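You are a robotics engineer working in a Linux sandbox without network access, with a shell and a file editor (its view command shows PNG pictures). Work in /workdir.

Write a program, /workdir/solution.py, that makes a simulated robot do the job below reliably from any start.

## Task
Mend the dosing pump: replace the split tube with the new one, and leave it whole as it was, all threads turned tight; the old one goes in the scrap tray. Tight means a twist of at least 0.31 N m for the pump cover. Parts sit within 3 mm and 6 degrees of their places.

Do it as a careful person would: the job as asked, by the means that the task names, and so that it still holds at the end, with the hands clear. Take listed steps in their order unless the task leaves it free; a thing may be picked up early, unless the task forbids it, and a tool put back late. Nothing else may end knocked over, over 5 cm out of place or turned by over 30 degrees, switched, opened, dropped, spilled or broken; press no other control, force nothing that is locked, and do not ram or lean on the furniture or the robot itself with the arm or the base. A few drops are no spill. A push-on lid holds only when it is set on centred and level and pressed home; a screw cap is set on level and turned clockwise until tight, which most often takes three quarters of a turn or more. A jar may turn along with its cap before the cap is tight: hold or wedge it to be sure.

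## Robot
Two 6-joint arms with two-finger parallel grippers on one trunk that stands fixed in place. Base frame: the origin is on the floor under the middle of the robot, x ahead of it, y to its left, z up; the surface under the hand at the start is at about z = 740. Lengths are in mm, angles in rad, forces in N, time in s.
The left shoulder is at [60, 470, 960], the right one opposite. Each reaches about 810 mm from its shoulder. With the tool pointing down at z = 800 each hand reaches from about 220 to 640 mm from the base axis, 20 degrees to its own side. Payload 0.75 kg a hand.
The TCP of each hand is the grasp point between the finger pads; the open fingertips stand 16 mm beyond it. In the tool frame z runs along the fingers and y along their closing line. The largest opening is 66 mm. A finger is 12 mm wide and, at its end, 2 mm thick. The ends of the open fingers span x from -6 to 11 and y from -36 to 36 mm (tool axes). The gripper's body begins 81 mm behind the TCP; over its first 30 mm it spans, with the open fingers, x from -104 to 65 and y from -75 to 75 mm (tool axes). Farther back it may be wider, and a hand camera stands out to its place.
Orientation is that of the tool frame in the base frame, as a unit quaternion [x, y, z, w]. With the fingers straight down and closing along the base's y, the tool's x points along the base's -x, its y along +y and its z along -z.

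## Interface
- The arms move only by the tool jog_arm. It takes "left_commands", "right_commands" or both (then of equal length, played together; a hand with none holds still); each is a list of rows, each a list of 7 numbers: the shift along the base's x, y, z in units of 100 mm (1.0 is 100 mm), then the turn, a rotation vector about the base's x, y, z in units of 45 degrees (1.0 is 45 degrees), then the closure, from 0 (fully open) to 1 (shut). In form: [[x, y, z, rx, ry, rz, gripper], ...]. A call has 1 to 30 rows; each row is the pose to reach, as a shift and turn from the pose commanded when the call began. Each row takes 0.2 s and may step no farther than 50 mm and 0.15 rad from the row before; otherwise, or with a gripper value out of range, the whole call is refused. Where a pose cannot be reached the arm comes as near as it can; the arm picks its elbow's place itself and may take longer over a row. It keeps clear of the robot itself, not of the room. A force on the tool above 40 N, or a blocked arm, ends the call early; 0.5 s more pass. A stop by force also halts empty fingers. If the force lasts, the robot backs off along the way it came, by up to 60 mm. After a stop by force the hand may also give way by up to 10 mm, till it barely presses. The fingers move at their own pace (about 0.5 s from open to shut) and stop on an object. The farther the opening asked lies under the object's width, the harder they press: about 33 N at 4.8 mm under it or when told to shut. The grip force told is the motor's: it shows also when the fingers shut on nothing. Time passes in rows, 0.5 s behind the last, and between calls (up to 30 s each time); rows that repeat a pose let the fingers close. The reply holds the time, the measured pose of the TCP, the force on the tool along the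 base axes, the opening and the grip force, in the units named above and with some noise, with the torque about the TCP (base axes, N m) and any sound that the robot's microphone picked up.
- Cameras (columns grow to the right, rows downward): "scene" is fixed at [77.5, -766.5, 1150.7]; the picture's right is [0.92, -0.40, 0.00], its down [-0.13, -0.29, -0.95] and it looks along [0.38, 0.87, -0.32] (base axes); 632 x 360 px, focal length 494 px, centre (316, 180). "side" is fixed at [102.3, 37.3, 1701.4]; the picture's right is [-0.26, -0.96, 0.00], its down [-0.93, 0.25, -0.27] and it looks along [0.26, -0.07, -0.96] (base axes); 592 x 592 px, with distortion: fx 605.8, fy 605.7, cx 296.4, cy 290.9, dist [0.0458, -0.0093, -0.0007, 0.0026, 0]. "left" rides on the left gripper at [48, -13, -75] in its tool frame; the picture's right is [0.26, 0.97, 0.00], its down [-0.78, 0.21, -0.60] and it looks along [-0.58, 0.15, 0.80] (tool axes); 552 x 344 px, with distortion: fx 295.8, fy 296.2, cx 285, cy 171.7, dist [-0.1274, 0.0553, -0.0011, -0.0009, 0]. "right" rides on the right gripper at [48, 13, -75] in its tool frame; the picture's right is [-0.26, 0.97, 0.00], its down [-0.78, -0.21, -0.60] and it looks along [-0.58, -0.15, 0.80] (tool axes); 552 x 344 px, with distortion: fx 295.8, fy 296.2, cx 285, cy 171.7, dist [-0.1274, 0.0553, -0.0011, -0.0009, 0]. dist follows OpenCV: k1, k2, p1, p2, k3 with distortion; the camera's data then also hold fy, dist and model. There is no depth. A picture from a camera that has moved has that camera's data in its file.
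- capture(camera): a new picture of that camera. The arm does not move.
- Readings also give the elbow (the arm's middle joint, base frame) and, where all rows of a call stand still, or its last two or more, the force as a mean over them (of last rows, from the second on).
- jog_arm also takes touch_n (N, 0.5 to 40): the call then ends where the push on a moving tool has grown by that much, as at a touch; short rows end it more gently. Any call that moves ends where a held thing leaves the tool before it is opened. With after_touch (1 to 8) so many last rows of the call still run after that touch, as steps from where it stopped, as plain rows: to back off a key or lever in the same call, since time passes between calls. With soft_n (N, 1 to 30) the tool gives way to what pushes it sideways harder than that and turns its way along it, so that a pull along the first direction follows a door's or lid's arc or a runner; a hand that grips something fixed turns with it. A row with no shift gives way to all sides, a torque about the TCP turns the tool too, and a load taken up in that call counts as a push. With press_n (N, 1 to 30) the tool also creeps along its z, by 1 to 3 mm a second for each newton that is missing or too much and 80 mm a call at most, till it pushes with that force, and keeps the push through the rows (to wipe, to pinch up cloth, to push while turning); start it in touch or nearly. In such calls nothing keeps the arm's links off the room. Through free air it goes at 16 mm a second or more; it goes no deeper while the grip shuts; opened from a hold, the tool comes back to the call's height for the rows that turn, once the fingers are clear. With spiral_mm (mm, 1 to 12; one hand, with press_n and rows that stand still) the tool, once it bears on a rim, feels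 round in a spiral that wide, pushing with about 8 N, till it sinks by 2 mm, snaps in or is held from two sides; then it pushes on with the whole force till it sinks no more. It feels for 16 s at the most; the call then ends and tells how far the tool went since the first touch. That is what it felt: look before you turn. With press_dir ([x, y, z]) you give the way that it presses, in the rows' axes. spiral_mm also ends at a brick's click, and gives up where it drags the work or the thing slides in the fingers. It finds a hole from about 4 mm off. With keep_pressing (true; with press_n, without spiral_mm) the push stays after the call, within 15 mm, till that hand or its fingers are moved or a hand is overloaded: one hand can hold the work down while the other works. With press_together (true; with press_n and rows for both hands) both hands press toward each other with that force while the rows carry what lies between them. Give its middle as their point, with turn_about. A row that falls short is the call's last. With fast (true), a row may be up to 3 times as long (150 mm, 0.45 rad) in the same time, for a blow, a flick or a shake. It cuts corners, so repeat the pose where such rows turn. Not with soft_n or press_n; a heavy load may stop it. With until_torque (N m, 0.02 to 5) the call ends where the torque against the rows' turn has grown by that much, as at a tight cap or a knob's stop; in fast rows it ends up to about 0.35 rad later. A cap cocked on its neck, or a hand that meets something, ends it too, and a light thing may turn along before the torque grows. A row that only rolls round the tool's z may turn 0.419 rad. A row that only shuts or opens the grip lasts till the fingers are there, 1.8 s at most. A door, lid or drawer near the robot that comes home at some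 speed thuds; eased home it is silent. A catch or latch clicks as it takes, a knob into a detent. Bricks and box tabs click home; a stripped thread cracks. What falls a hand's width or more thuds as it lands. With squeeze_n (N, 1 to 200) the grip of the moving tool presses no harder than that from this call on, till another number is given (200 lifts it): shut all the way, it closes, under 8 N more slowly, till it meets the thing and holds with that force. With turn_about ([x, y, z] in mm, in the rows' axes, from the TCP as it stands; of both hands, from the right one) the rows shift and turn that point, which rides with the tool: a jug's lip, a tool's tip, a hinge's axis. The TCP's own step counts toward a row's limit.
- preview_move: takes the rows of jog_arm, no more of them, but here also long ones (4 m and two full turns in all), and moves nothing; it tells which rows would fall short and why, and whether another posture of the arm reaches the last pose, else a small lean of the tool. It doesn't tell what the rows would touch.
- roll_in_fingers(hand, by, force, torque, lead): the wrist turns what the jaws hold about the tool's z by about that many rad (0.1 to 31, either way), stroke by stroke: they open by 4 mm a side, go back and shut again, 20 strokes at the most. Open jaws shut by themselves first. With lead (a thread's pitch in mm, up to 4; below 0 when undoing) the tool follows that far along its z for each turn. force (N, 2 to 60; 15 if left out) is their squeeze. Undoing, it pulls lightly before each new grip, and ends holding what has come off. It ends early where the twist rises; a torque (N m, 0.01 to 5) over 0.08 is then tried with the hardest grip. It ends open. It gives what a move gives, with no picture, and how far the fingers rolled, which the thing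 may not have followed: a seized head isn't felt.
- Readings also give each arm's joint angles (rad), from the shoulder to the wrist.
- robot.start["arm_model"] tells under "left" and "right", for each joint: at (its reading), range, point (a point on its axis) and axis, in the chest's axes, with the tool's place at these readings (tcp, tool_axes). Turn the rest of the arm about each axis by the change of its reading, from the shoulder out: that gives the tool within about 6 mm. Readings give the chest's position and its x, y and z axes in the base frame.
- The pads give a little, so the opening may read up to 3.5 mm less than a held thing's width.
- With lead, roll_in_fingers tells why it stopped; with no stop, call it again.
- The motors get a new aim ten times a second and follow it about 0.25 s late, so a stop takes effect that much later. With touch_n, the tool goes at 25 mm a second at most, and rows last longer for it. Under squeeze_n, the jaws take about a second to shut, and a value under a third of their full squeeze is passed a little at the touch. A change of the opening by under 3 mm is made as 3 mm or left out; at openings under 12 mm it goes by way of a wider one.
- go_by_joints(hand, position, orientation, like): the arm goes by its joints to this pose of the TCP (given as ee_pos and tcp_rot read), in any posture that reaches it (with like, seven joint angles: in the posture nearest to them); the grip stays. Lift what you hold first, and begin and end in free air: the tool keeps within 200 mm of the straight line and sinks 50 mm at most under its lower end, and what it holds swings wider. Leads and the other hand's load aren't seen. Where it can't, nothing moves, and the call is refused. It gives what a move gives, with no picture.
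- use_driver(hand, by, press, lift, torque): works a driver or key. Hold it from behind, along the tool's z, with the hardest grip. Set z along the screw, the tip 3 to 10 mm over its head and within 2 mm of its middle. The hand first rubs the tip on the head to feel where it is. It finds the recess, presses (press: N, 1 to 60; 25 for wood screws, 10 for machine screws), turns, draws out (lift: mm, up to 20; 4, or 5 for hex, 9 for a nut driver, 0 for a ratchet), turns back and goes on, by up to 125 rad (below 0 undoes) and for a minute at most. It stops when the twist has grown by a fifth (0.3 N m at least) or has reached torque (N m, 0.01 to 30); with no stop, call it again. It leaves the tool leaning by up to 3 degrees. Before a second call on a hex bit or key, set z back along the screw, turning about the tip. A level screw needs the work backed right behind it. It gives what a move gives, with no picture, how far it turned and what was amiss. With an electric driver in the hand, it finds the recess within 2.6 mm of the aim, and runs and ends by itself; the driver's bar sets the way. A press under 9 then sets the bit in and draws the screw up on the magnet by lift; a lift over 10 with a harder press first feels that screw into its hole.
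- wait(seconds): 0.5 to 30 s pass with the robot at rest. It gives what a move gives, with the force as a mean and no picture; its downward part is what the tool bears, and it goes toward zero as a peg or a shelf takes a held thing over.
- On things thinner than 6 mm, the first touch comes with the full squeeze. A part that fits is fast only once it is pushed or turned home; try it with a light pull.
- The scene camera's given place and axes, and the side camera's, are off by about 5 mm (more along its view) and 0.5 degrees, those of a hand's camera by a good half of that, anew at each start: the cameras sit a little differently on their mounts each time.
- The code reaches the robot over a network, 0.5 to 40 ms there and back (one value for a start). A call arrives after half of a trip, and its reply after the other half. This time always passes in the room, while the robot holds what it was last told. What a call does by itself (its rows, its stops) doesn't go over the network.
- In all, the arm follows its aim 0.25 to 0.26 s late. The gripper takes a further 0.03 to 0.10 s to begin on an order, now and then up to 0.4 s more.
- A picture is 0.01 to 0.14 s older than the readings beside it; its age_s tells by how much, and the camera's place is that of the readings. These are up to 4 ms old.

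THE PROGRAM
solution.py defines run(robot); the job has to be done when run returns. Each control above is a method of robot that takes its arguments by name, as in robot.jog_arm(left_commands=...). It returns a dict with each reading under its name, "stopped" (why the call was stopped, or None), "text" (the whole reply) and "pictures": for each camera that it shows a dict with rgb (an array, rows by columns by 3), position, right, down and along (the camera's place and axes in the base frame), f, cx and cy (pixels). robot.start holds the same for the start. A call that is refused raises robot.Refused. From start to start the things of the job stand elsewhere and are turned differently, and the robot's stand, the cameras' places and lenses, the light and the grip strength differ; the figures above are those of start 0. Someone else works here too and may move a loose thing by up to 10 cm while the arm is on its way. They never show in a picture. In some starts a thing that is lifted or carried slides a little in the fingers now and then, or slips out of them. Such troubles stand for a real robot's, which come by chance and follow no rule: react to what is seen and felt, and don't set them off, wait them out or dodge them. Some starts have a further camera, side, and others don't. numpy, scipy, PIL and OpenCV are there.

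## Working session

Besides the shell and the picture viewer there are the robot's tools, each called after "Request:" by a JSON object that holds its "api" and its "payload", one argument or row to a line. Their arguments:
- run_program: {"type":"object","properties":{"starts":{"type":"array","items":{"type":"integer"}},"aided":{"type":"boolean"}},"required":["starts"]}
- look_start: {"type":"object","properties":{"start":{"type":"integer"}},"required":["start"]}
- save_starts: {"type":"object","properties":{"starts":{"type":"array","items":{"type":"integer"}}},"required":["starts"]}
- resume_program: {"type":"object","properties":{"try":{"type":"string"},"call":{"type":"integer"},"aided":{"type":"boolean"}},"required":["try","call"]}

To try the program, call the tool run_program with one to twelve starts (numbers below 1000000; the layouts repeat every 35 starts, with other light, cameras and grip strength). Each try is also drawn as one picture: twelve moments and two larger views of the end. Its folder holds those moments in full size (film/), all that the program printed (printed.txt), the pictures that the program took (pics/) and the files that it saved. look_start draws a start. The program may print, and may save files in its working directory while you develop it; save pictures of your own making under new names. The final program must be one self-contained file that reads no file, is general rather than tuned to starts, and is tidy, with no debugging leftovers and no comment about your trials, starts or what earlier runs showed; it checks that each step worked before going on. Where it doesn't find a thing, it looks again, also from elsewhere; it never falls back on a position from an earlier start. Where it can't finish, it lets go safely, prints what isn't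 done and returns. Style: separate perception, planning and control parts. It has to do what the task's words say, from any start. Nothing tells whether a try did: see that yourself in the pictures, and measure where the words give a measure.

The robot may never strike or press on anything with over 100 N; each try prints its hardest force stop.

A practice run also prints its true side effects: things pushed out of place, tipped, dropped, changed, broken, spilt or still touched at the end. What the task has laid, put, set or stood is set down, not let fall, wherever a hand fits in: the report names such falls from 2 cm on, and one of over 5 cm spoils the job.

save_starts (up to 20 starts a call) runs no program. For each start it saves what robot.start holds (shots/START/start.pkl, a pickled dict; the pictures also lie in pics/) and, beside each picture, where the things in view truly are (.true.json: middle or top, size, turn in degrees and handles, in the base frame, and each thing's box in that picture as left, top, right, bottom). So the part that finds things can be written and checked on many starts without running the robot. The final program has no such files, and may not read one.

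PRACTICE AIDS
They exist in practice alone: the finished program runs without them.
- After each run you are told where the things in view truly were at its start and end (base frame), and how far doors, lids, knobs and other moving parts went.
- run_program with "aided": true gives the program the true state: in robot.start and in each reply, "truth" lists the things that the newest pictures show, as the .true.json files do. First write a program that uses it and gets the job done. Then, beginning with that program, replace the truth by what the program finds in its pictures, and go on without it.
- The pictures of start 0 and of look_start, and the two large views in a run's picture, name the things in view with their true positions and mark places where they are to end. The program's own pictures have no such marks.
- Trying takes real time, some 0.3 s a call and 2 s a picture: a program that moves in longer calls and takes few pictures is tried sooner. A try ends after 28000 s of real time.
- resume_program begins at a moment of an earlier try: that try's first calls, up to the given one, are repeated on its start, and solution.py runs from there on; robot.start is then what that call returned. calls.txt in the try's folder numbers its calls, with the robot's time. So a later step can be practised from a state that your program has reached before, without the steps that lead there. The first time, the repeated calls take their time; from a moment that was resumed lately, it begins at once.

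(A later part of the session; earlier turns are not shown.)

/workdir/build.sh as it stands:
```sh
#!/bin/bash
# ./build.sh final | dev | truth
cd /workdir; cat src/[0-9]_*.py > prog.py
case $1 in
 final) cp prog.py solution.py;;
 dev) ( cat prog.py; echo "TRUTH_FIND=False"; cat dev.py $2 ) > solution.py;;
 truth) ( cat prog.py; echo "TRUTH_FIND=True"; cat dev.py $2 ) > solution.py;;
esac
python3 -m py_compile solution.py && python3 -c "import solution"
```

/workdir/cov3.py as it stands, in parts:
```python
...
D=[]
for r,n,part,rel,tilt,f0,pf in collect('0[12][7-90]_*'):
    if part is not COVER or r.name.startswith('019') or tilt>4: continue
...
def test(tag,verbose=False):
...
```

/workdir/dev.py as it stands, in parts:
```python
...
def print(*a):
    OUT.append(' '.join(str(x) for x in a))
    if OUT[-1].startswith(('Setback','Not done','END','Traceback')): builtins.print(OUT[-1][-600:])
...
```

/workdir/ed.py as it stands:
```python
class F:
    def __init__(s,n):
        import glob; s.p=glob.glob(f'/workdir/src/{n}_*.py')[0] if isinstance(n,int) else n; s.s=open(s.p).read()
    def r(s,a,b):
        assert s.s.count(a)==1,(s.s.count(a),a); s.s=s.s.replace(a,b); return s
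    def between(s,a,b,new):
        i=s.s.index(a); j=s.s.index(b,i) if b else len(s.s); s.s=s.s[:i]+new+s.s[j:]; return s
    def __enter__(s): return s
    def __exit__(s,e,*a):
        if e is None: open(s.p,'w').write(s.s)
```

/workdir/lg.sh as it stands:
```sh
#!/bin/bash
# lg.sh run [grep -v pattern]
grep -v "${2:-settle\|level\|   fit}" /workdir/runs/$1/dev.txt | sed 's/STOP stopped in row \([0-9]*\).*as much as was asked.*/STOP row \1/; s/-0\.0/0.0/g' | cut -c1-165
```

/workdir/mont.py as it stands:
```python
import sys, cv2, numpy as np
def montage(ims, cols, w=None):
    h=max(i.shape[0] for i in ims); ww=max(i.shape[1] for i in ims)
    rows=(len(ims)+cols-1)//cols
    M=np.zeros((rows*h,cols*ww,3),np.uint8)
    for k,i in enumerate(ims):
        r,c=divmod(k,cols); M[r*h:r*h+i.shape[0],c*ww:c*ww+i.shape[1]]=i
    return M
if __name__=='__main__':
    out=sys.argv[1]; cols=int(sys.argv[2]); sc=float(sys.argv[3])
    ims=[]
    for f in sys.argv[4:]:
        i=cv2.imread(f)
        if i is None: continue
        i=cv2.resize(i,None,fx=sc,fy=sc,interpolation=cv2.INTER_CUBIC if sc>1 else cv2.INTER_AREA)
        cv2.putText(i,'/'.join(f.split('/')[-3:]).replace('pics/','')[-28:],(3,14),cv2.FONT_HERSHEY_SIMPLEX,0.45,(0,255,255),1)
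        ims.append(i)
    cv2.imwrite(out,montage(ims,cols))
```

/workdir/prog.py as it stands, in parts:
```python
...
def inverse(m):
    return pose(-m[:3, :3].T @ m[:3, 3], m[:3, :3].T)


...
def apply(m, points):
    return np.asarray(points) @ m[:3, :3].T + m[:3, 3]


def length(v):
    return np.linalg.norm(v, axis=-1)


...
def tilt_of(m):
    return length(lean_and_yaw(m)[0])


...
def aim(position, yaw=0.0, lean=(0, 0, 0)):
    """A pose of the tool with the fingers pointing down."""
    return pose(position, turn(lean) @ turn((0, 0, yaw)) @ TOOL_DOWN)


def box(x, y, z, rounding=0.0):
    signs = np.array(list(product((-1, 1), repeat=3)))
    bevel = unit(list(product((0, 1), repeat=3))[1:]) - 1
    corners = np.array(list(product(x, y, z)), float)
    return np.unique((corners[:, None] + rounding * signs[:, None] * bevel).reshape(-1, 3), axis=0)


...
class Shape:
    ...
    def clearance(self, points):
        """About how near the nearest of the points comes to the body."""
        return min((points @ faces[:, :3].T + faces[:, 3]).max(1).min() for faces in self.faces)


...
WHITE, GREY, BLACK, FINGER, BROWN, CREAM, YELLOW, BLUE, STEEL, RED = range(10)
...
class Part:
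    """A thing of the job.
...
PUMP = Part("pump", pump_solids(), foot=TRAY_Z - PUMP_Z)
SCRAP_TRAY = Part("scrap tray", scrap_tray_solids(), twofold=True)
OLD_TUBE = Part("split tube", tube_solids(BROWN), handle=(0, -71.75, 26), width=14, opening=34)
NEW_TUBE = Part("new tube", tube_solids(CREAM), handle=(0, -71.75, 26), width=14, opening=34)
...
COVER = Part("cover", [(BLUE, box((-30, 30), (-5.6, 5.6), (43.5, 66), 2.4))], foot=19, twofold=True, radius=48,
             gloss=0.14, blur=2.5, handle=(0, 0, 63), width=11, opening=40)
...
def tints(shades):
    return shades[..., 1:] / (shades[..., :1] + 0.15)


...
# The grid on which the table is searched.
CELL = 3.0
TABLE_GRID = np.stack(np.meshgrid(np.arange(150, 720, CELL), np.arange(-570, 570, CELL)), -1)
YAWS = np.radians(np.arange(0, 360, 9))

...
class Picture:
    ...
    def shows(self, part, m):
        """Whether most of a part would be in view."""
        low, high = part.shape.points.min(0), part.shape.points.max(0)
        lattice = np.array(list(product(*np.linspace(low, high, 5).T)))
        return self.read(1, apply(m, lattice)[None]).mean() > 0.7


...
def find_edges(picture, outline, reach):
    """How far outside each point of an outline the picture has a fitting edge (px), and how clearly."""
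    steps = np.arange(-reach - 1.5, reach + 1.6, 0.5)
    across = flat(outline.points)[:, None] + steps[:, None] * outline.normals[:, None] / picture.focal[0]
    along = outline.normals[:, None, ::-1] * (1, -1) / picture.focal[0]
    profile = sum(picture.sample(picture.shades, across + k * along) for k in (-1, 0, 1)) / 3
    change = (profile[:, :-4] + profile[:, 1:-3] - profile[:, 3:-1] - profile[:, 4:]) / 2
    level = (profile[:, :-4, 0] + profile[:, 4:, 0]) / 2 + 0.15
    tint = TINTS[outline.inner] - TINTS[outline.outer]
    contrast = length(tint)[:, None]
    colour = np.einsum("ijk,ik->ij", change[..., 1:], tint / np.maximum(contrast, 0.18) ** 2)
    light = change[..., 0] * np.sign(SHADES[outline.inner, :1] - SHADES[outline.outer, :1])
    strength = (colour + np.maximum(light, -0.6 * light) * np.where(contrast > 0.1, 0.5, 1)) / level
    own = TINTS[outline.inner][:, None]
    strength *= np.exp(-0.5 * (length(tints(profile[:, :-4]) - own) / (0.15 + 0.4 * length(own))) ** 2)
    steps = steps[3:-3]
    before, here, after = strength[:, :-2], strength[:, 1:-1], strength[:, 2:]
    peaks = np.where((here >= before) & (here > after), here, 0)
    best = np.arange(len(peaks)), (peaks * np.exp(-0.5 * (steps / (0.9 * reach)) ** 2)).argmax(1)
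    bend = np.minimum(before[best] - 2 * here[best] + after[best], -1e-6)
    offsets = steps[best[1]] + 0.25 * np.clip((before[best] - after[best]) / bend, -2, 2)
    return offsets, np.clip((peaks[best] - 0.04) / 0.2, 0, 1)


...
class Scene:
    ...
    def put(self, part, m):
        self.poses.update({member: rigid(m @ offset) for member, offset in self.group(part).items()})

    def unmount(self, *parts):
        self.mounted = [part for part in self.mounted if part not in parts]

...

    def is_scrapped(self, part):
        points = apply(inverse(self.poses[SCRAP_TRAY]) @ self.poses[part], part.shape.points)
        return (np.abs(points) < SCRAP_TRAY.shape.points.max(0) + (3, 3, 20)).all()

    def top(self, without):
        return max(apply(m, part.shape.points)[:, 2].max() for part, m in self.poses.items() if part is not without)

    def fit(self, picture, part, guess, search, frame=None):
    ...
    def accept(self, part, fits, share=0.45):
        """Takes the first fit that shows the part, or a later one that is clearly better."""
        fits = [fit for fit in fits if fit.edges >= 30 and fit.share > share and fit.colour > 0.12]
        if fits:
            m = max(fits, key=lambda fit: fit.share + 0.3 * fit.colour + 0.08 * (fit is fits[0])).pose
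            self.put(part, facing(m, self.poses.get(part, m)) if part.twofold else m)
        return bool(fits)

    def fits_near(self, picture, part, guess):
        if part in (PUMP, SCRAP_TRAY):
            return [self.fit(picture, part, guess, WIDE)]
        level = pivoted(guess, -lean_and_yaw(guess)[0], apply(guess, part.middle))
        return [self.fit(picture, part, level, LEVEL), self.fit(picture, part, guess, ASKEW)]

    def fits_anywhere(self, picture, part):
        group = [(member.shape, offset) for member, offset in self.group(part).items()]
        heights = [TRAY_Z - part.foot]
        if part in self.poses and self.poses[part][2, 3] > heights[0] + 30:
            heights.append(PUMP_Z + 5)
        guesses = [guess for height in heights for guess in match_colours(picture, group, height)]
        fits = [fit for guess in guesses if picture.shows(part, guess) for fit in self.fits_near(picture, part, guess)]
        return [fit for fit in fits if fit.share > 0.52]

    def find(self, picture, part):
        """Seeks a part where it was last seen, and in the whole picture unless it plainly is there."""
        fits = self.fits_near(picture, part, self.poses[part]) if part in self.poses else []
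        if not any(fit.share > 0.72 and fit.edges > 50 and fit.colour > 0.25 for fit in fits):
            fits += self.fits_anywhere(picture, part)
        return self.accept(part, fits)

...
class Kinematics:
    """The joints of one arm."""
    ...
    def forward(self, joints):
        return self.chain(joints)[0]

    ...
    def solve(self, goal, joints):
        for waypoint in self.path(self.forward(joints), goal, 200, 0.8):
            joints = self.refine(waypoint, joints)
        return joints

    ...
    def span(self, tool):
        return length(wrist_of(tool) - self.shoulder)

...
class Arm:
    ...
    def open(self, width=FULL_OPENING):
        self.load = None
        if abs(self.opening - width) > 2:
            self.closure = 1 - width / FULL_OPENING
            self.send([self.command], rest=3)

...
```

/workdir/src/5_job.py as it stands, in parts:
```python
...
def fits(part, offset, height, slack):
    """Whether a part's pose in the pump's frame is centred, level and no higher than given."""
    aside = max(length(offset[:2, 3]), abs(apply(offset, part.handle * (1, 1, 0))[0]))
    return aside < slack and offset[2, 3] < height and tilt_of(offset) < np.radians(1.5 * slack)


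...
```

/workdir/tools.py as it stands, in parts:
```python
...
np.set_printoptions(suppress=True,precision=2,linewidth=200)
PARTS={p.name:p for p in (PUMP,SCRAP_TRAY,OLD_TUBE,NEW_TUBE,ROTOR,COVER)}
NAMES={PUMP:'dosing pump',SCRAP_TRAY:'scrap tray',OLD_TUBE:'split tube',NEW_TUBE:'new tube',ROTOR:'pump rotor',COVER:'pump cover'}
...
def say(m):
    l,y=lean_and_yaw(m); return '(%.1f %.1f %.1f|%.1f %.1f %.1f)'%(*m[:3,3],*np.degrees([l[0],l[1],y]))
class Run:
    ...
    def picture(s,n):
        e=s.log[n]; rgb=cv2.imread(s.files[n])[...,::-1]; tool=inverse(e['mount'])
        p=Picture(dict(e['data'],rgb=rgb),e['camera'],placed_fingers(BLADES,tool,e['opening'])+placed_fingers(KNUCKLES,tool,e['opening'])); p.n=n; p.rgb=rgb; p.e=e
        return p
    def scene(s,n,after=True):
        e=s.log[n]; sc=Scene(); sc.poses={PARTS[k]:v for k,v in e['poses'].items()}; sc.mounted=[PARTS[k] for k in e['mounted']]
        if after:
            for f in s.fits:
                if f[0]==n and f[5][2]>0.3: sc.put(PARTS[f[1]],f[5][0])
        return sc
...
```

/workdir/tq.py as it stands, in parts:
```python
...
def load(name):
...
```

View /workdir/v/a.png

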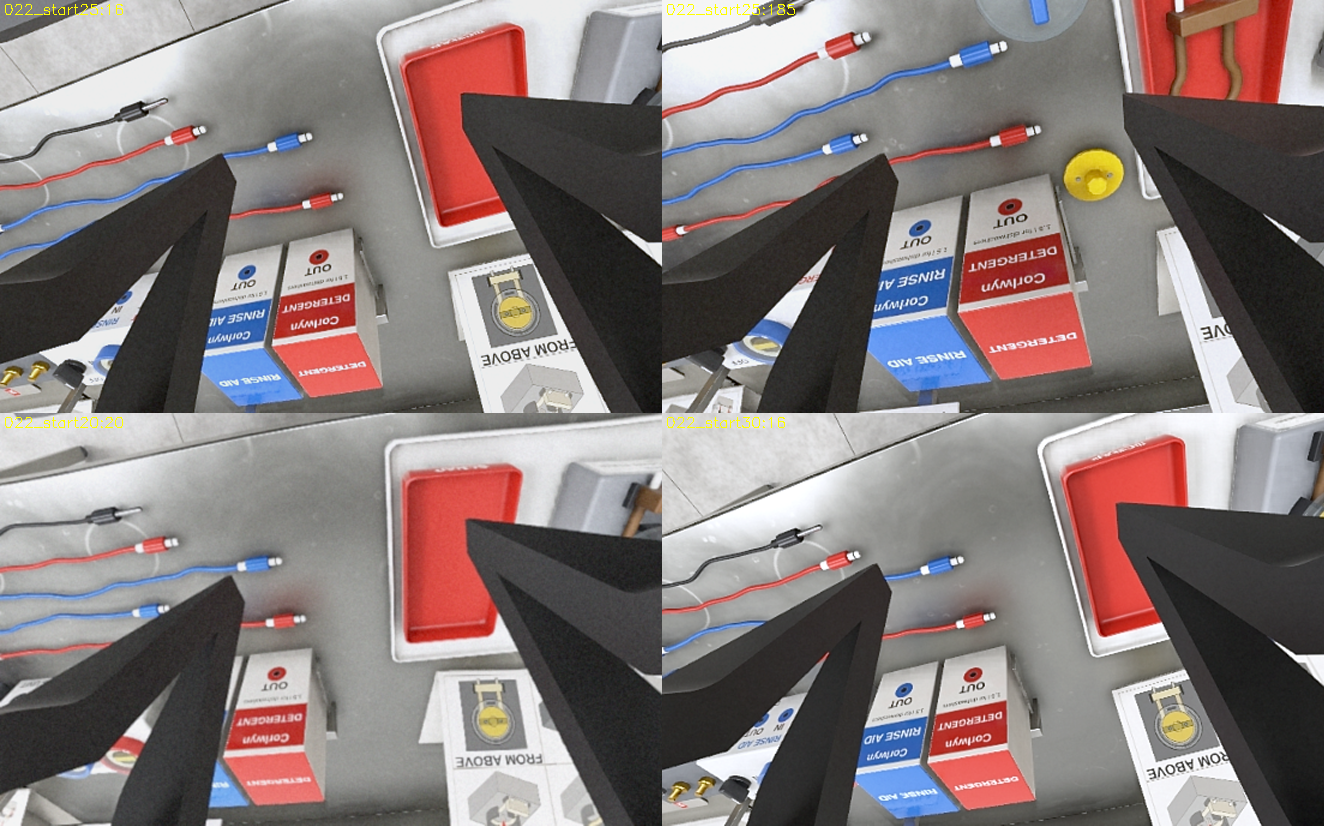

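```bash
cd /workdir; ./lg.sh 022_start19 "level\|settle" | sed -n '/fit the rotor/,$p' | head -24; echo =====; ./lg.sh 022_start32 "level\|settle" | grep -B3 -A7 "^Setback"; echo =====; ./lg.sh 022_start20 "level\|settle" | grep -A3 "spot\|anywhere" | sed -n '8,50p'
```

```text
Done: fit the rotor.
   plan cover left (0.0 0.0 63.0|0.0 0.0 0.0) [354, 543]
   fit214 pump 0.75/540 c0.58 (385.9 46.4 806.7|-1.2 -0.2 -90.9) T(388 51.7 807|t0 y-91)
   plan cover left (0.0 0.0 63.0|0.0 0.0 0.0) [354, 539]
   fit217 cover 0.80/87 c0.75 1.00/81 c0.85 (390.4 348.0 727.9|20.7 -7.5 -90.7) T(387 332 720.5|t0 y-91)
   plan cover left (0.0 0.0 63.0|0.0 0.0 0.0) [366, 539]
   fit221 cover 1.00/89 c0.69 0.94/83 c0.84 (386.0 332.0 722.5|0.0 0.0 -91.8) T(387 332 720.5|t0 y-91)
   plan cover left (0.0 0.0 63.0|0.0 0.0 0.0) [355, 539]
   fit225 cover 0.80/87 c0.75 1.00/79 c0.84 (387.4 346.8 726.2|20.2 -4.8 -90.8) T(387 332 720.5|t0 y-91)
   plan cover left (0.0 0.0 63.0|0.0 0.0 0.0) [373, 539]
   fit229 cover 1.00/90 c0.68 0.93/87 c0.87 (385.9 332.0 721.8|0.0 0.0 -91.6) T(387 332 720.5|t0 y-91)
Setback: the cover keeps moving.
   plan cover left (0.0 0.0 63.0|0.0 0.0 0.0) [354, 539]
   fit232 pump 0.82/537 c0.57 (384.5 53.2 806.8|0.1 0.1 -90.9) T(388 51.7 807|t0 y-91)
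   plan cover left (0.0 0.0 63.0|0.0 0.0 0.0) [354, 540]
   fit235 cover 0.82/88 c0.71 0.81/88 c0.70 (383.1 326.8 725.7|0.0 0.0 -92.0) T(387 332 720.5|t0 y-91)
   fit238 cover 0.80/123 c0.72 (383.3 326.4 725.5|0.0 0.0 -92.1) T(387 332 720.5|t0 y-91)
[242] close_on l (383.2 326.7 789.0|0.0 -0.3 -91.8) s353 F 5 -3 0 M 0.13 0.09 0.03 tw0.03 w 11.0
[245] rel cover (-8.9 -0.5 46.7|0.3 0.3 0.4) T(-7 -0 44|t0 y0) 0.93 0.88 0.48 F -8 11 -2
[248] rel cover (2.5 1.0 34.1|0.2 0.0 -0.4) T(4 1 32|t0 y0) 0.84 0.89 0.49 F 10 -12 0
[251] rel cover (2.3 -0.2 8.2|0.2 0.1 -7.2) T(2 0 6|t0 y-6) 1.00 1.00 0.39 F -8 11 1
[256] rel cover (-3.0 3.2 11.0|0.6 3.7 -6.2) T(-0 4 8|t1 y-6) 0.81 0.99 0.41 F -9 10 0
[261] rel cover (-0.8 -0.3 9.4|-0.1 0.3 -6.7) T(-1 1 8|t3 y-6) 0.98 0.99 0.41 F -7 11 0
[262] press l (383.4 47.9 879.5|-4.7 0.3 -97.9) s532 F 4 -4 11 M 0.36 0.25 0.07 tw0.09 w 11.0
=====
   plan new tube left (0.0 -71.8 26.0|0.0 -5.0 180.0) [388, 539]
   fit152 new tube 0.93/321 c0.65 0.94/333 c0.66 (359.0 140.9 745.8|0.0 0.0 -87.5) T(355.1 133.4 745|t0 y-87)
   fit156 new tube 0.06/424 c0.22 0.11/360 c0.28 0.11/358 c0.28 NOT SEEN T(410 145.9 745|t0 y-86)
Setback: the new tube is not where it was.
   plan new tube left (0.0 -71.8 26.0|0.0 -5.0 180.0) [388, 539]
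   fit161 pump 0.94/420 c0.59 (440.0 15.1 807.4|0.0 0.0 -89.9) T(433 6.3 807|t0 y-89)
   plan new tube left (0.0 -71.8 26.0|0.0 -5.0 180.0) [388, 540]
   anywhere164 new tube T(410 145.9 745|t0 y-86)
   fit164 new tube 0.06/309 c0.25 0.07/298 c0.26 NOT SEEN T(410 145.9 745|t0 y-86)
   anywhere167 new tube 0.98/154 c0.71 (411.7 153.0 746.6|0.4 0.8 -86.8) 0.97/149 c0.71 (412.7 153.1 745.5|0.0 0.0 -86.8) T(410 145.9 745|t0 y-86)
   fit167 new tube 0.16/174 c0.33 0.21/175 c0.32 0.97/149 c0.71 (412.7 153.1 745.5|0.0 0.0 -86.8) T(410 145.9 745|t0 y-86)
=====
   fit11 pump 0.71/361 c0.48 (392.2 -100.8 806.1|1.0 -3.2 -96.9) T(383.9 -97.3 807|t0 y-95)
   anywhere14 scrap tray 0.83/213 c0.73 (391.4 -303.5 741.9|0.0 3.0 80.8) 0.82/211 c0.74 (391.4 -303.5 742.1|-0.1 3.0 -99.2) T(387 -271 745|t0 y-92)
   fit14 scrap tray 0.83/213 c0.73 0.82/211 c0.74 (391.4 -303.5 741.9|0.0 3.0 80.8) T(387 -271 745|t0 y-92)
   anywhere17 new tube 0.97/176 c0.83 (360.9 26.1 747.8|0.0 0.0 -94.8) 0.95/170 c0.82 (360.3 26.1 748.6|0.2 0.6 -94.7) T(370.1 38.1 745|t0 y-92)
   fit17 new tube 0.97/176 c0.83 0.95/170 c0.82 (360.9 26.1 747.8|0.0 0.0 -94.8) T(370.1 38.1 745|t0 y-92)
Done: find the parts.
   anywhere22 pump 0.66/553 c0.27 (386.5 -112.1 809.5|-0.3 -0.1 -101.8) T(383.9 -97.3 807|t0 y-95)
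   fit22 pump 0.28/609 c0.17 0.66/553 c0.27 (386.5 -112.1 809.5|-0.3 -0.1 -101.8) T(383.9 -97.3 807|t0 y-95)
   fit22 cover 1.00/88 c0.69 (386.3 -110.4 807.0|0.0 0.0 -102.1) T(384 -97 806.5|t0 y-95)
   fit26 cover 1.00/128 c0.76 (389.3 -108.6 807.1|0.0 0.0 -102.2) T(384 -97 806.5|t0 y-95)
--
   spot [ 390. -438.] room 44
   fit56 cover 1.00/109 c0.59 1.00/127 c0.59 (391.6 -438.0 774.3|0.2 -0.8 -90.3) T(393 -426 776.5|t1 y-84)
[59] STOP row 6
[59] lower r (385.6 -438.6 780.4|0.6 0.1 90.2) s327 F 2 0 2 M -0.14 0.04 0.04 tw0.04 w 10.8
--
   spot [ 306. -195.] room 21
   fit89 rotor 0.86/153 c0.40 (306.3 -197.2 785.3|0.0 0.1 75.3) T(302 -188 786|t1 y81)
[92] STOP stopped in row 4 (right hand): the force on the tool changed
[94] lower r (303.8 -189.4 789.7|0.1 -0.1 87.2) s372 F 2 3 1 M 0.3 -0.21 0.03 tw0.03 w 20.2
--
   anywhere101 split tube 0.75/276 c0.41 (386.1 -114.7 807.3|-2.6 -1.0 -101.3) 0.64/259 c0.43 (385.6 -113.2 808.7|0.0 0.0 -101.7) T(383 -98.4 807|t0 y-95)
   fit101 split tube 0.61/278 c0.42 0.71/258 c0.41 0.64/259 c0.43 (386.1 -114.7 807.3|-2.6 -1.0 -101.3) T(383 -98.4 807|t0 y-95)
   fit105 split tube 0.81/280 c0.42 (389.1 -115.0 808.1|-2.6 -1.0 -101.3) T(383 -98.4 807|t0 y-95)
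[110] close_on r (319.8 -97.5 833.4|-2.1 -1.0 -100.6) s464 F 5 9 -1 M 0.01 0.03 0.07 tw0.07 w 13.8
--
   anywhere129 new tube T(370.1 38.1 745|t0 y-92)
   fit129 new tube 0.31/299 c0.33 0.44/367 c0.40 NOT SEEN T(370.1 38.1 745|t0 y-92)
   fit133 new tube 0.97/175 c0.84 0.96/172 c0.84 (361.3 25.7 747.6|0.0 0.0 -95.0) T(370.1 38.1 745|t0 y-92)
   anywhere137 new tube T(370.1 38.1 745|t0 y-92)
   fit137 new tube 0.25/330 c0.35 0.49/350 c0.41 (362.3 32.3 766.7|11.7 -3.2 -101.1) T(370.1 38.1 745|t0 y-92)
   plan new tube right (0.0 -71.8 26.0|0.0 0.0 180.0) [520, 457]
   anywhere142 new tube 0.96/312 c0.61 (378.9 19.8 744.5|0.8 1.7 -98.5) 0.81/308 c0.59 (379.1 20.0 743.9|0.1 0.1 -99.3) T(370.1 38.1 745|t0 y-92)
   fit142 new tube 0.29/371 c0.34 0.13/356 c0.26 0.81/308 c0.59 (378.9 19.8 744.5|0.8 1.7 -98.5) T(370.1 38.1 745|t0 y-92)
   fit146 new tube 0.92/305 c0.68 0.98/275 c0.66 (381.0 21.1 746.0|0.1 0.1 -99.1) T(370.1 38.1 745|t0 y-92)
   plan new tube right (0.0 -71.8 26.0|0.0 0.0 180.0) [561, 457]
--
   anywhere183 pump 0.68/671 c0.51 (389.5 -106.2 805.7|0.3 -1.0 -103.4) T(383.9 -97.3 807|t0 y-95)
   fit183 pump 0.69/675 c0.51 0.68/671 c0.51 (389.4 -106.2 805.8|0.3 -1.0 -103.4) T(383.9 -97.3 807|t0 y-95)
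   plan rotor right (0.0 0.0 37.0|0.0 0.0 18.0) [369, 493]
   anywhere187 rotor T(288 -188 748|t33 y53)
   fit187 rotor 0.07/110 c0.08 0.35/103 c0.26 NOT SEEN T(288 -188 748|t33 y53)
   anywhere190 rotor T(288 -188 748|t33 y53)
```

```bash
cd /workdir; cat dbg.py | head -30; python3 tools.py 3 2.2 crop=170,20,200,190 raw 022_start19:217,235,245 raw 022_start19:217,235,245; python3 - <<'E'
from tools import *
s=pickle.load(open('shots/20/start.pkl','rb')); k=Kinematics(s,'right'); print(k.ranges.T)
for x in range(260,360,10):
    t=aim((x,-420,778),np.pi/2); j=k.solve(t,k.zero); print(x,round(k.span(t)),j,np.minimum(j-k.ranges[:,0],k.ranges[:,1]-j).min().round(2),length(k.forward(j)[:3,3]-t[:3,3]).round(1))
E
```

```text
from ev import *
name,n=sys.argv[1],int(sys.argv[2]); r=Run(name); p=r.picture(n); e=r.log[n]
f0=[f for f in r.fits if f[0]==n and f[1]=='cover'][0]; tool=p.camera@inverse(e['mount'])
g=inverse(tool)@f0[2]; print(say(pose(rotation=TOOL_DOWN)@g),apply(g,COVER.handle)); g[1,3]-=apply(g,COVER.handle)[1]
old=prog.find_edges; ims=[]
def fe(pic,o,reach):
    off,cl=old(pic,o,reach); im=draw(p,{},2,None)
    a=p.pixels(flat(o.points)); b=p.pixels(flat(o.points)+off[:,None]*o.normals/p.focal[0])
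    for u,v,c in zip(a,b,cl):
        cv2.line(im,tuple(np.int32(u*2)),tuple(np.int32(v*2)),(0,255,0) if c>0.2 else (0,0,255),1); cv2.circle(im,tuple(np.int32(u*2)),1,(0,255,255),-1)
    ims.append(im[60:560,440:760]); return off,cl
prog.find_edges=fe
sc=r.scene(n,False); sc.unmount(COVER); f=sc.fit(p,COVER,tool@g,HELD_FAST,tool); print(apply(inverse(tool)@f.pose,COVER.handle),f[1:])
cv2.imwrite('v/a.png',montage(ims[:3]+ims[-1:],4))
[[-3.05 -1.82  0.03 -3.05 -1.83 -3.05]
 [ 3.05  1.22  3.11  3.05  2.2   3.05]]
260 207 [ 0.25  0.09  2.64 -0.    0.41 -1.32] 0.47 0.0
270 217 [ 0.23  0.11  2.61 -0.    0.42 -1.34] 0.5 0.0
280 226 [ 0.22  0.13  2.57 -0.    0.44 -1.35] 0.53 0.0
290 236 [ 0.21  0.15  2.54 -0.    0.45 -1.36] 0.57 0.0
300 246 [ 0.21  0.17  2.5  -0.    0.47 -1.36] 0.6 0.0
310 255 [ 0.2   0.19  2.47 -0.    0.48 -1.37] 0.64 0.0
320 265 [ 0.19  0.21  2.43 -0.    0.5  -1.38] 0.68 0.0
330 275 [ 0.18  0.23  2.4  -0.    0.52 -1.39] 0.71 0.0
340 285 [ 0.18  0.25  2.36 -0.    0.53 -1.39] 0.75 0.0
350 295 [ 0.17  0.27  2.32 -0.    0.55 -1.4 ] 0.79 0.0
```

View /workdir/v/a.png

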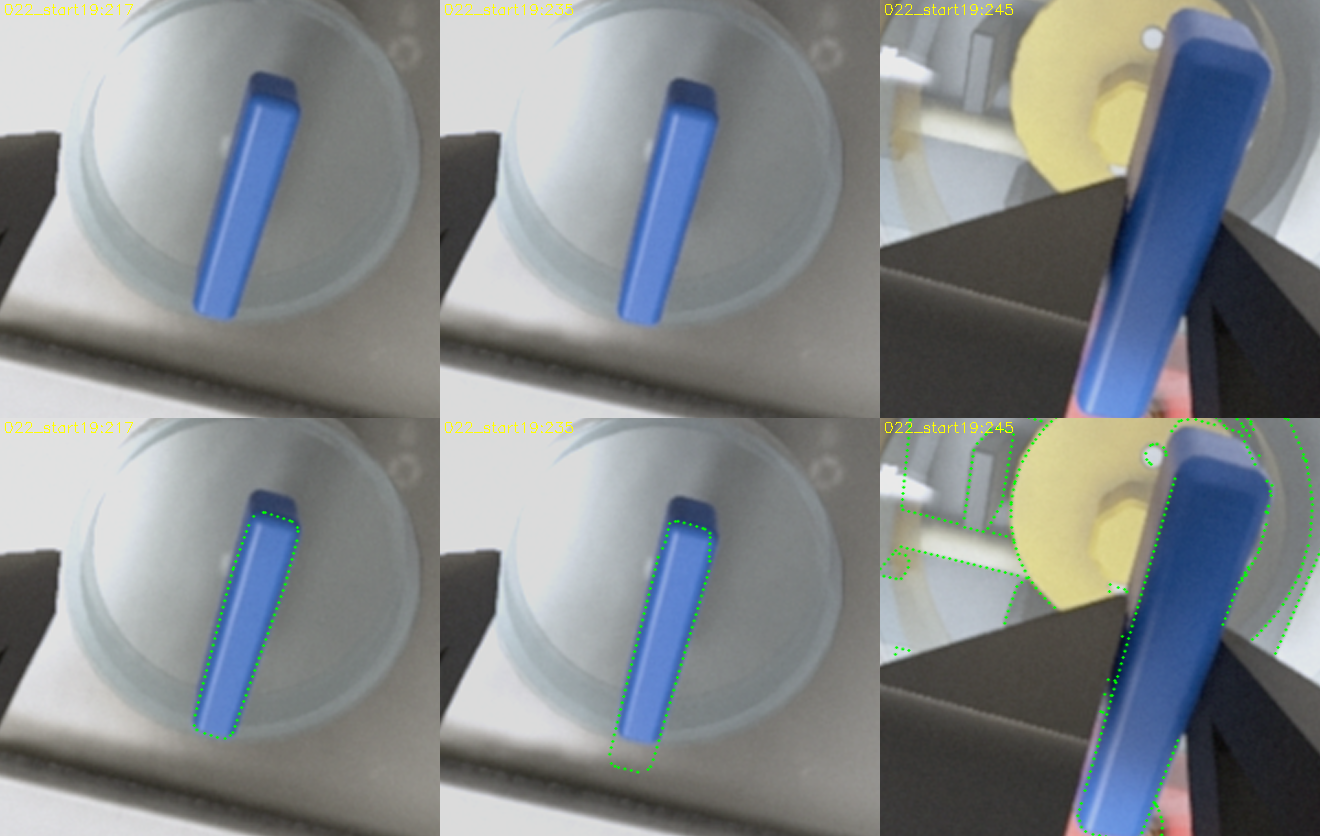

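```bash
cd /workdir; cat > e1.py <<'E'
from ed import F
with F(1) as f:
    f.r('''OLD_TUBE = Part(''','''# The detergent pack stands tall beside the work and is known by its red top.
PACK = Part("pack", [(RED, box((-46, 46), (-59.5, 59.5), (-1, 0))), (WHITE, box((-54, 54), (-67, 67), (-165, -8)))],
            foot=-160, twofold=True)
OLD_TUBE = Part(''')
with F(2) as f:
    f.r('''    strength *= np.exp(-0.5 * (length(tints(profile[:, :-4]) - own) / (0.15 + 0.4 * length(own))) ** 2)
''','''    alike = np.exp(-0.5 * (length(tints(profile) - own) / (0.15 + 0.4 * length(own))) ** 2)
    beyond = np.pad(alike[:, 7:], ((0, 0), (0, 3)), mode="edge")
    strength *= alike[:, :-4] * (1 - OUTK[0] * beyond * (length(own) > OUTK[1]) * (contrast > 0.3))
''')
    f.r("CELL = 3.0\n","CELL = 3.0\nOUTK=[0.9,0.5]\n")
    f.between('''        fits = [fit for fit in fits if fit.edges >= 30''','''            self.put(part, facing''','''        fits = [fit for fit in fits if fit.edges >= 30 and fit.share > share and fit.colour > 0.12]

        def merit(fit):
            shown = min(1, 2 * fit.edges / max(other.edges for other in fits))
            return shown * (fit.share + 0.3 * fit.colour) + 0.08 * (fit is fits[0]) - 0.15 * tilt_of(fit.pose)

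        if fits:
            m = max(fits, key=merit).pose
''')
    f.r('''        if part in (PUMP, SCRAP_TRAY):
''','''        if part in (PUMP, SCRAP_TRAY, PACK):
''')
    f.r('''        fits = [fit for guess in guesses if picture.shows(part, guess) for fit in self.fits_near(picture, part, guess)]
        return [fit for fit in fits if fit.share > 0.52]
''','''        fits = [fit for guess in guesses if picture.shows(part, guess) for fit in self.fits_near(picture, part, guess)]
        return [fit for fit in fits if fit.share > 0.52 and not self.is_inside_pump(part, fit.pose)]
''')
    f.r('''    def is_scrapped(''','''    def is_inside_pump(self, part, m):
        middle = apply(inverse(self.poses.get(PUMP, np.eye(4))) @ m, [part.middle])
        return part is not PUMP and PUMP.shape.clearance(middle) < -10

    def is_scrapped(''')
E
python3 e1.py; ./build.sh dev; sed -i 's/PARTS={p.name:p for p in (PUMP,/PARTS={p.name:p for p in (PACK,PUMP,/' tools.py
sed -i "s/collect('0\[12\]\[7-90\]_\*')/collect('0[12][7-9012]_*')/" cov3.py
cat > cov4.py <<'E'
from cov3 import *
for k in (0,0.6,0.9,1.0):
    prog.OUTK[0]=k; test(k,k==0.9)
r=Run('022_start19')
for k in (0,0.9):
  prog.OUTK[0]=k
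  for n in (217,225,235):
    sc=r.scene(n,False); p=r.picture(n); print(k,n,[(round(f.share,2),round(f.colour,2),say(f.pose)) for f in sc.fits_near(p,COVER,sc.poses[COVER])])
r=Run('022_start26'); sc=r.scene(107,False); sc.unmount(OLD_TUBE); print(sc.find(r.picture(107),OLD_TUBE),say(sc.poses[OLD_TUBE]),say(sc.poses[PUMP]))
E
python3 cov4.py
```

```text
0 free med [-0.8 -0.1 -0.5] mad [0.6 0.6 0.9] bad 2/155 held med [-0.3 -0.2  0.3] mad [0.9 0.6 1. ] bad 8/123
0.6 free med [-0.7 -0.1 -0.3] mad [0.6 0.6 1. ] bad 2/155 held med [-0.3 -0.2  0.4] mad [0.9 0.6 1.1] bad 8/123
    017_start0 51 False [2.39 1.62 3.77 0.13] cam [-47.  25. 199.] pump 0.79
    017_start0 251 False [ 1.47 -0.42  4.4   1.53] cam [-56.   5. 224.] pump 0.66
    018_start6 58 False [ 1.62 -0.44  4.2   0.78] cam [ 52. -15. 221.] pump 0.66
    020_start1 113 True [ 1.59 -3.04  1.24  3.31] cam [-48.  17. 134.] pump 0.73
    021_start1 68 True [-9.01  7.6   0.36 13.57] cam [-67. -19. 128.] pump 0.72
    021_start15 53 True [ 3.1  -4.41  1.3   7.04] cam [ 47. -20. 134.] pump 0.55
    021_start23 51 True [ 3.79 -7.65  2.51 10.12] cam [ 50. -22. 135.] pump 0.57
    021_start28 47 True [8.38 3.15 3.13 9.06] cam [ 42.   7. 140.] pump 0.55
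    022_start19 256 True [2.5  1.59 4.43 0.48] cam [-43. -16. 141.] pump 0.41
    022_start20 251 True [-2.44 -2.15 -0.41  0.34] cam [-48.   8. 140.] pump 0.65
    022_start29 45 True [ 8.5   2.26  2.18 15.48] cam [ 33.  10. 139.] pump 0.50
    022_start30 258 False [1.78 0.11 5.42 0.17] cam [-46.  15. 216.] pump 0.71
0.9 free med [-0.6 -0.  -0.1] mad [0.6 0.6 1. ] bad 4/155 held med [-0.3 -0.2  0.4] mad [0.9 0.6 1. ] bad 8/123
1.0 free med [-0.6 -0.  -0.1] mad [0.6 0.6 0.9] bad 4/155 held med [-0.3 -0.2  0.5] mad [0.9 0.6 1. ] bad 8/123
0 217 [(np.float64(0.8), np.float64(0.75), '(382.0 328.0 727.0|-0.0 -0.0 -91.9)'), (np.float64(1.0), np.float64(0.85), '(390.4 348.0 727.9|20.7 -7.5 -90.7)')]
0 225 [(np.float64(0.8), np.float64(0.75), '(382.1 326.9 724.9|-0.0 -0.0 -91.9)'), (np.float64(1.0), np.float64(0.84), '(387.4 346.8 726.2|20.2 -4.8 -90.8)')]
0 235 [(np.float64(0.82), np.float64(0.71), '(383.1 326.8 725.7|-0.0 -0.0 -92.0)'), (np.float64(0.81), np.float64(0.7), '(386.2 326.0 726.7|-1.1 -2.9 -91.9)')]
0.9 217 [(np.float64(1.0), np.float64(0.76), '(382.6 332.4 722.6|0.0 -0.0 -91.6)'), (np.float64(1.0), np.float64(0.76), '(385.9 344.4 727.7|11.7 -3.4 -90.6)')]
0.9 225 [(np.float64(1.0), np.float64(0.75), '(382.6 332.0 720.7|0.0 -0.0 -91.7)'), (np.float64(1.0), np.float64(0.76), '(385.0 341.2 724.9|8.7 -2.4 -91.2)')]
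0.9 235 [(np.float64(1.0), np.float64(0.69), '(383.6 331.8 721.4|0.0 -0.0 -91.7)'), (np.float64(1.0), np.float64(0.72), '(386.2 342.2 726.4|9.9 -2.7 -91.1)')]
True (387.7 69.3 808.3|-8.9 0.2 -75.6) (392.8 77.8 807.0|-0.0 0.0 -78.8)
```

```bash
cd /workdir; for s in 021_start1 021_start23 021_start28 022_start29 022_start30 022_start32; do ./lg.sh $s "level\|settle" | grep -B3 -A4 -m1 "rel cover" | cut -c1-140; echo; done
```

```text
   fit59 cover 0.53/122 c0.35 0.82/120 c0.46 0.83/119 c0.46 (459.3 -1.7 811.2|1.3 -0.6 -161.5) T(448 -15 810.5|t0 y-166)
[63] close_on l (459.2 -1.2 873.4|-5.4 -6.7 -161.8) s598 F -1 2 9 M 0.45 0.2 0.01 tw0.04 w 12.0
[65] roll l (453.5 0.2 874.3|-5.1 -5.8 -57.8) s596 F -10 13 12 M 0.51 0.44 -0.27 tw-0.28 w 11.1
[68] rel cover (18.3 4.3 30.3|2.6 -14.5 32.3) T(5 5 30|t2 y33) 0.48 0.45 0.72 F 6 -6 1
   spot [420. 306.] room 75
   fit72 cover 0.49/86 c0.37 0.47/87 c0.37 (420.1 309.8 769.5|0.0 -0.2 -90.3) T(426 298 772.5|t13 y-93)
[75] STOP stopped in row 3 (left hand): the force on the tool changed 
[75] lower l (407.0 314.0 791.3|4.8 -6.0 -89.9) s370 F -2 2 -1 M 0.09 -0.12 0.08 tw0.06 w 11.1

   fit42 cover 1.00/121 c0.80 (468.3 -14.2 810.0|0.0 0.0 -154.5) T(467 -25 810.5|t0 y-157)
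[45] close_on r (465.4 -13.2 873.6|5.1 -4.7 25.9) s597 F -12 -11 4 M -0.15 0.01 0.04 tw0.03 w 11.2
[47] roll r (467.7 -16.0 874.1|4.3 -3.1 129.4) s602 F -8 -8 10 M 0.19 0.42 -0.18 tw-0.22 w 11.2
[51] rel cover (6.7 10.2 21.0|10.1 0.8 33.4) T(8 2 18|t4 y34) 0.92 0.94 0.57 F 11 12 -2
   spot [ 297. -318.] room 63
   fit55 cover 0.92/107 c0.56 0.97/115 c0.59 (295.7 -318.2 774.8|0.3 0.0 -0.8) T(287 -328 772.5|t5 y-3)
[58] STOP row 5
[58] lower r (294.2 -321.8 785.5|-3.1 6.5 -179.7) s302 F 1 -1 -2 M 0.24 -0.3 0.01 tw0.02 w 10.9

   fit37 cover 1.00/114 c0.78 (498.0 55.9 809.9|0.0 0.0 124.9) T(486 48 809.5|t0 y124)
[41] close_on l (498.0 55.1 872.4|-2.4 -2.8 -55.1) s600 F -6 5 2 M 0.01 0.16 -0.16 tw-0.15 w 11.0
[43] roll l (497.9 56.8 873.3|-1.9 -2.3 109.4) s602 F 6 -7 12 M 0.38 0.29 -0.23 tw-0.24 w 11.0
[47] rel cover (4.7 10.1 29.5|7.7 -4.7 36.1) T(-0 3 26|t2 y36) 0.97 0.99 0.55 F 16 -16 0
   spot [489. 366.] room 75
   fit52 cover 0.98/121 c0.56 1.00/121 c0.55 (488.9 366.8 772.0|-0.1 -0.4 90.8) T(482 358 769.5|t7 y89)
[55] STOP row 5
[55] lower l (484.5 361.1 782.7|-3.6 -0.2 -90.4) s435 F 3 -1 -1 M 0.02 0.01 0.02 tw0.02 w 11.0

   fit37 cover 1.00/109 c0.82 (493.0 33.7 810.0|0.0 0.0 122.6) T(486 42 809.5|t0 y125)
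[40] close_on l (491.9 32.4 872.1|-5.1 -4.8 -57.5) s600 F -15 16 0 M -0.28 0.01 0.04 tw0.02 w 11.1
[42] roll l (490.8 36.4 873.0|-4.5 -4.5 122.3) s599 F -2 3 9 M 0.31 0.3 -0.12 tw-0.12 w 11.1
[45] rel cover (10.9 13.8 29.5|11.3 -10.5 36.5) T(4 6 26|t2 y35) 0.89 0.90 0.50 F 17 -15 0
   spot [489. 306.] room 75
   fit50 cover 0.87/119 c0.56 0.88/121 c0.57 (489.6 306.7 770.9|0.3 0.1 92.1) T(483 311 766.5|t12 y91)
[53] STOP row 3
[55] lower l (484.9 303.0 788.9|-7.4 -1.2 -90.0) s444 F -2 -1 5 M 0.18 -0.11 0.1 tw0.08 w 10.9

   fit40 cover 0.98/119 c0.77 (444.9 -58.7 810.5|0.0 0.0 -160.2) T(443 -54 810.5|t0 y-162)
[45] close_on r (444.3 -58.5 873.5|0.0 0.2 19.8) s574 F -9 -8 0 M 0.12 0.05 0.03 tw0.03 w 10.8
[47] roll r (446.0 -59.2 874.4|0.0 0.2 124.1) s575 F 0 -1 3 M -0.18 0.08 -0.12 tw-0.12 w 10.8
[49] rel cover (-0.2 -2.9 20.7|-0.8 0.0 34.3) T(-0 -2 20|t1 y34) 1.00 1.00 0.70 F -1 -1 -5
   spot [ 348. -384.] room 63
   fit53 cover 1.00/129 c0.64 1.00/124 c0.62 (348.3 -384.9 772.8|0.3 -0.5 0.0) T(346 -382 773.5|t1 y-2)
[56] STOP row 5
[56] lower r (341.0 -385.5 783.1|-0.5 1.0 -179.9) s298 F 2 2 0 M 0.01 -0.18 0.02 tw0.02 w 10.8

   fit56 cover 1.00/112 c0.75 (435.7 14.3 810.1|0.0 0.0 -159.9) T(433 6 810.5|t0 y-159)
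[61] close_on l (435.7 13.7 870.9|-0.3 -0.2 -159.9) s600 F 8 -11 5 M 0.13 0.19 -0.11 tw-0.11 w 10.9
[63] roll l (436.8 13.1 871.9|0.3 -0.4 -55.9) s602 F 3 -4 5 M 0.37 0.25 -0.14 tw-0.14 w 11.1
[66] rel cover (1.1 3.9 22.8|1.5 -1.0 34.2) T(0 2 22|t2 y34) 1.00 1.00 0.62 F 0 -1 -5
   spot [402. 288.] room 75
   fit70 cover 1.00/99 c0.56 1.00/106 c0.55 (405.7 287.9 773.2|-0.5 -0.9 -90.0) T(407 281 775.5|t3 y-90)
[73] STOP stopped in row 6 (left hand): the force on the tool changed 
[73] lower l (398.3 290.4 786.9|0.2 -0.2 -89.5) s383 F 1 0 -2 M 0.05 -0.15 0.01 tw0.01 w 11.1
```

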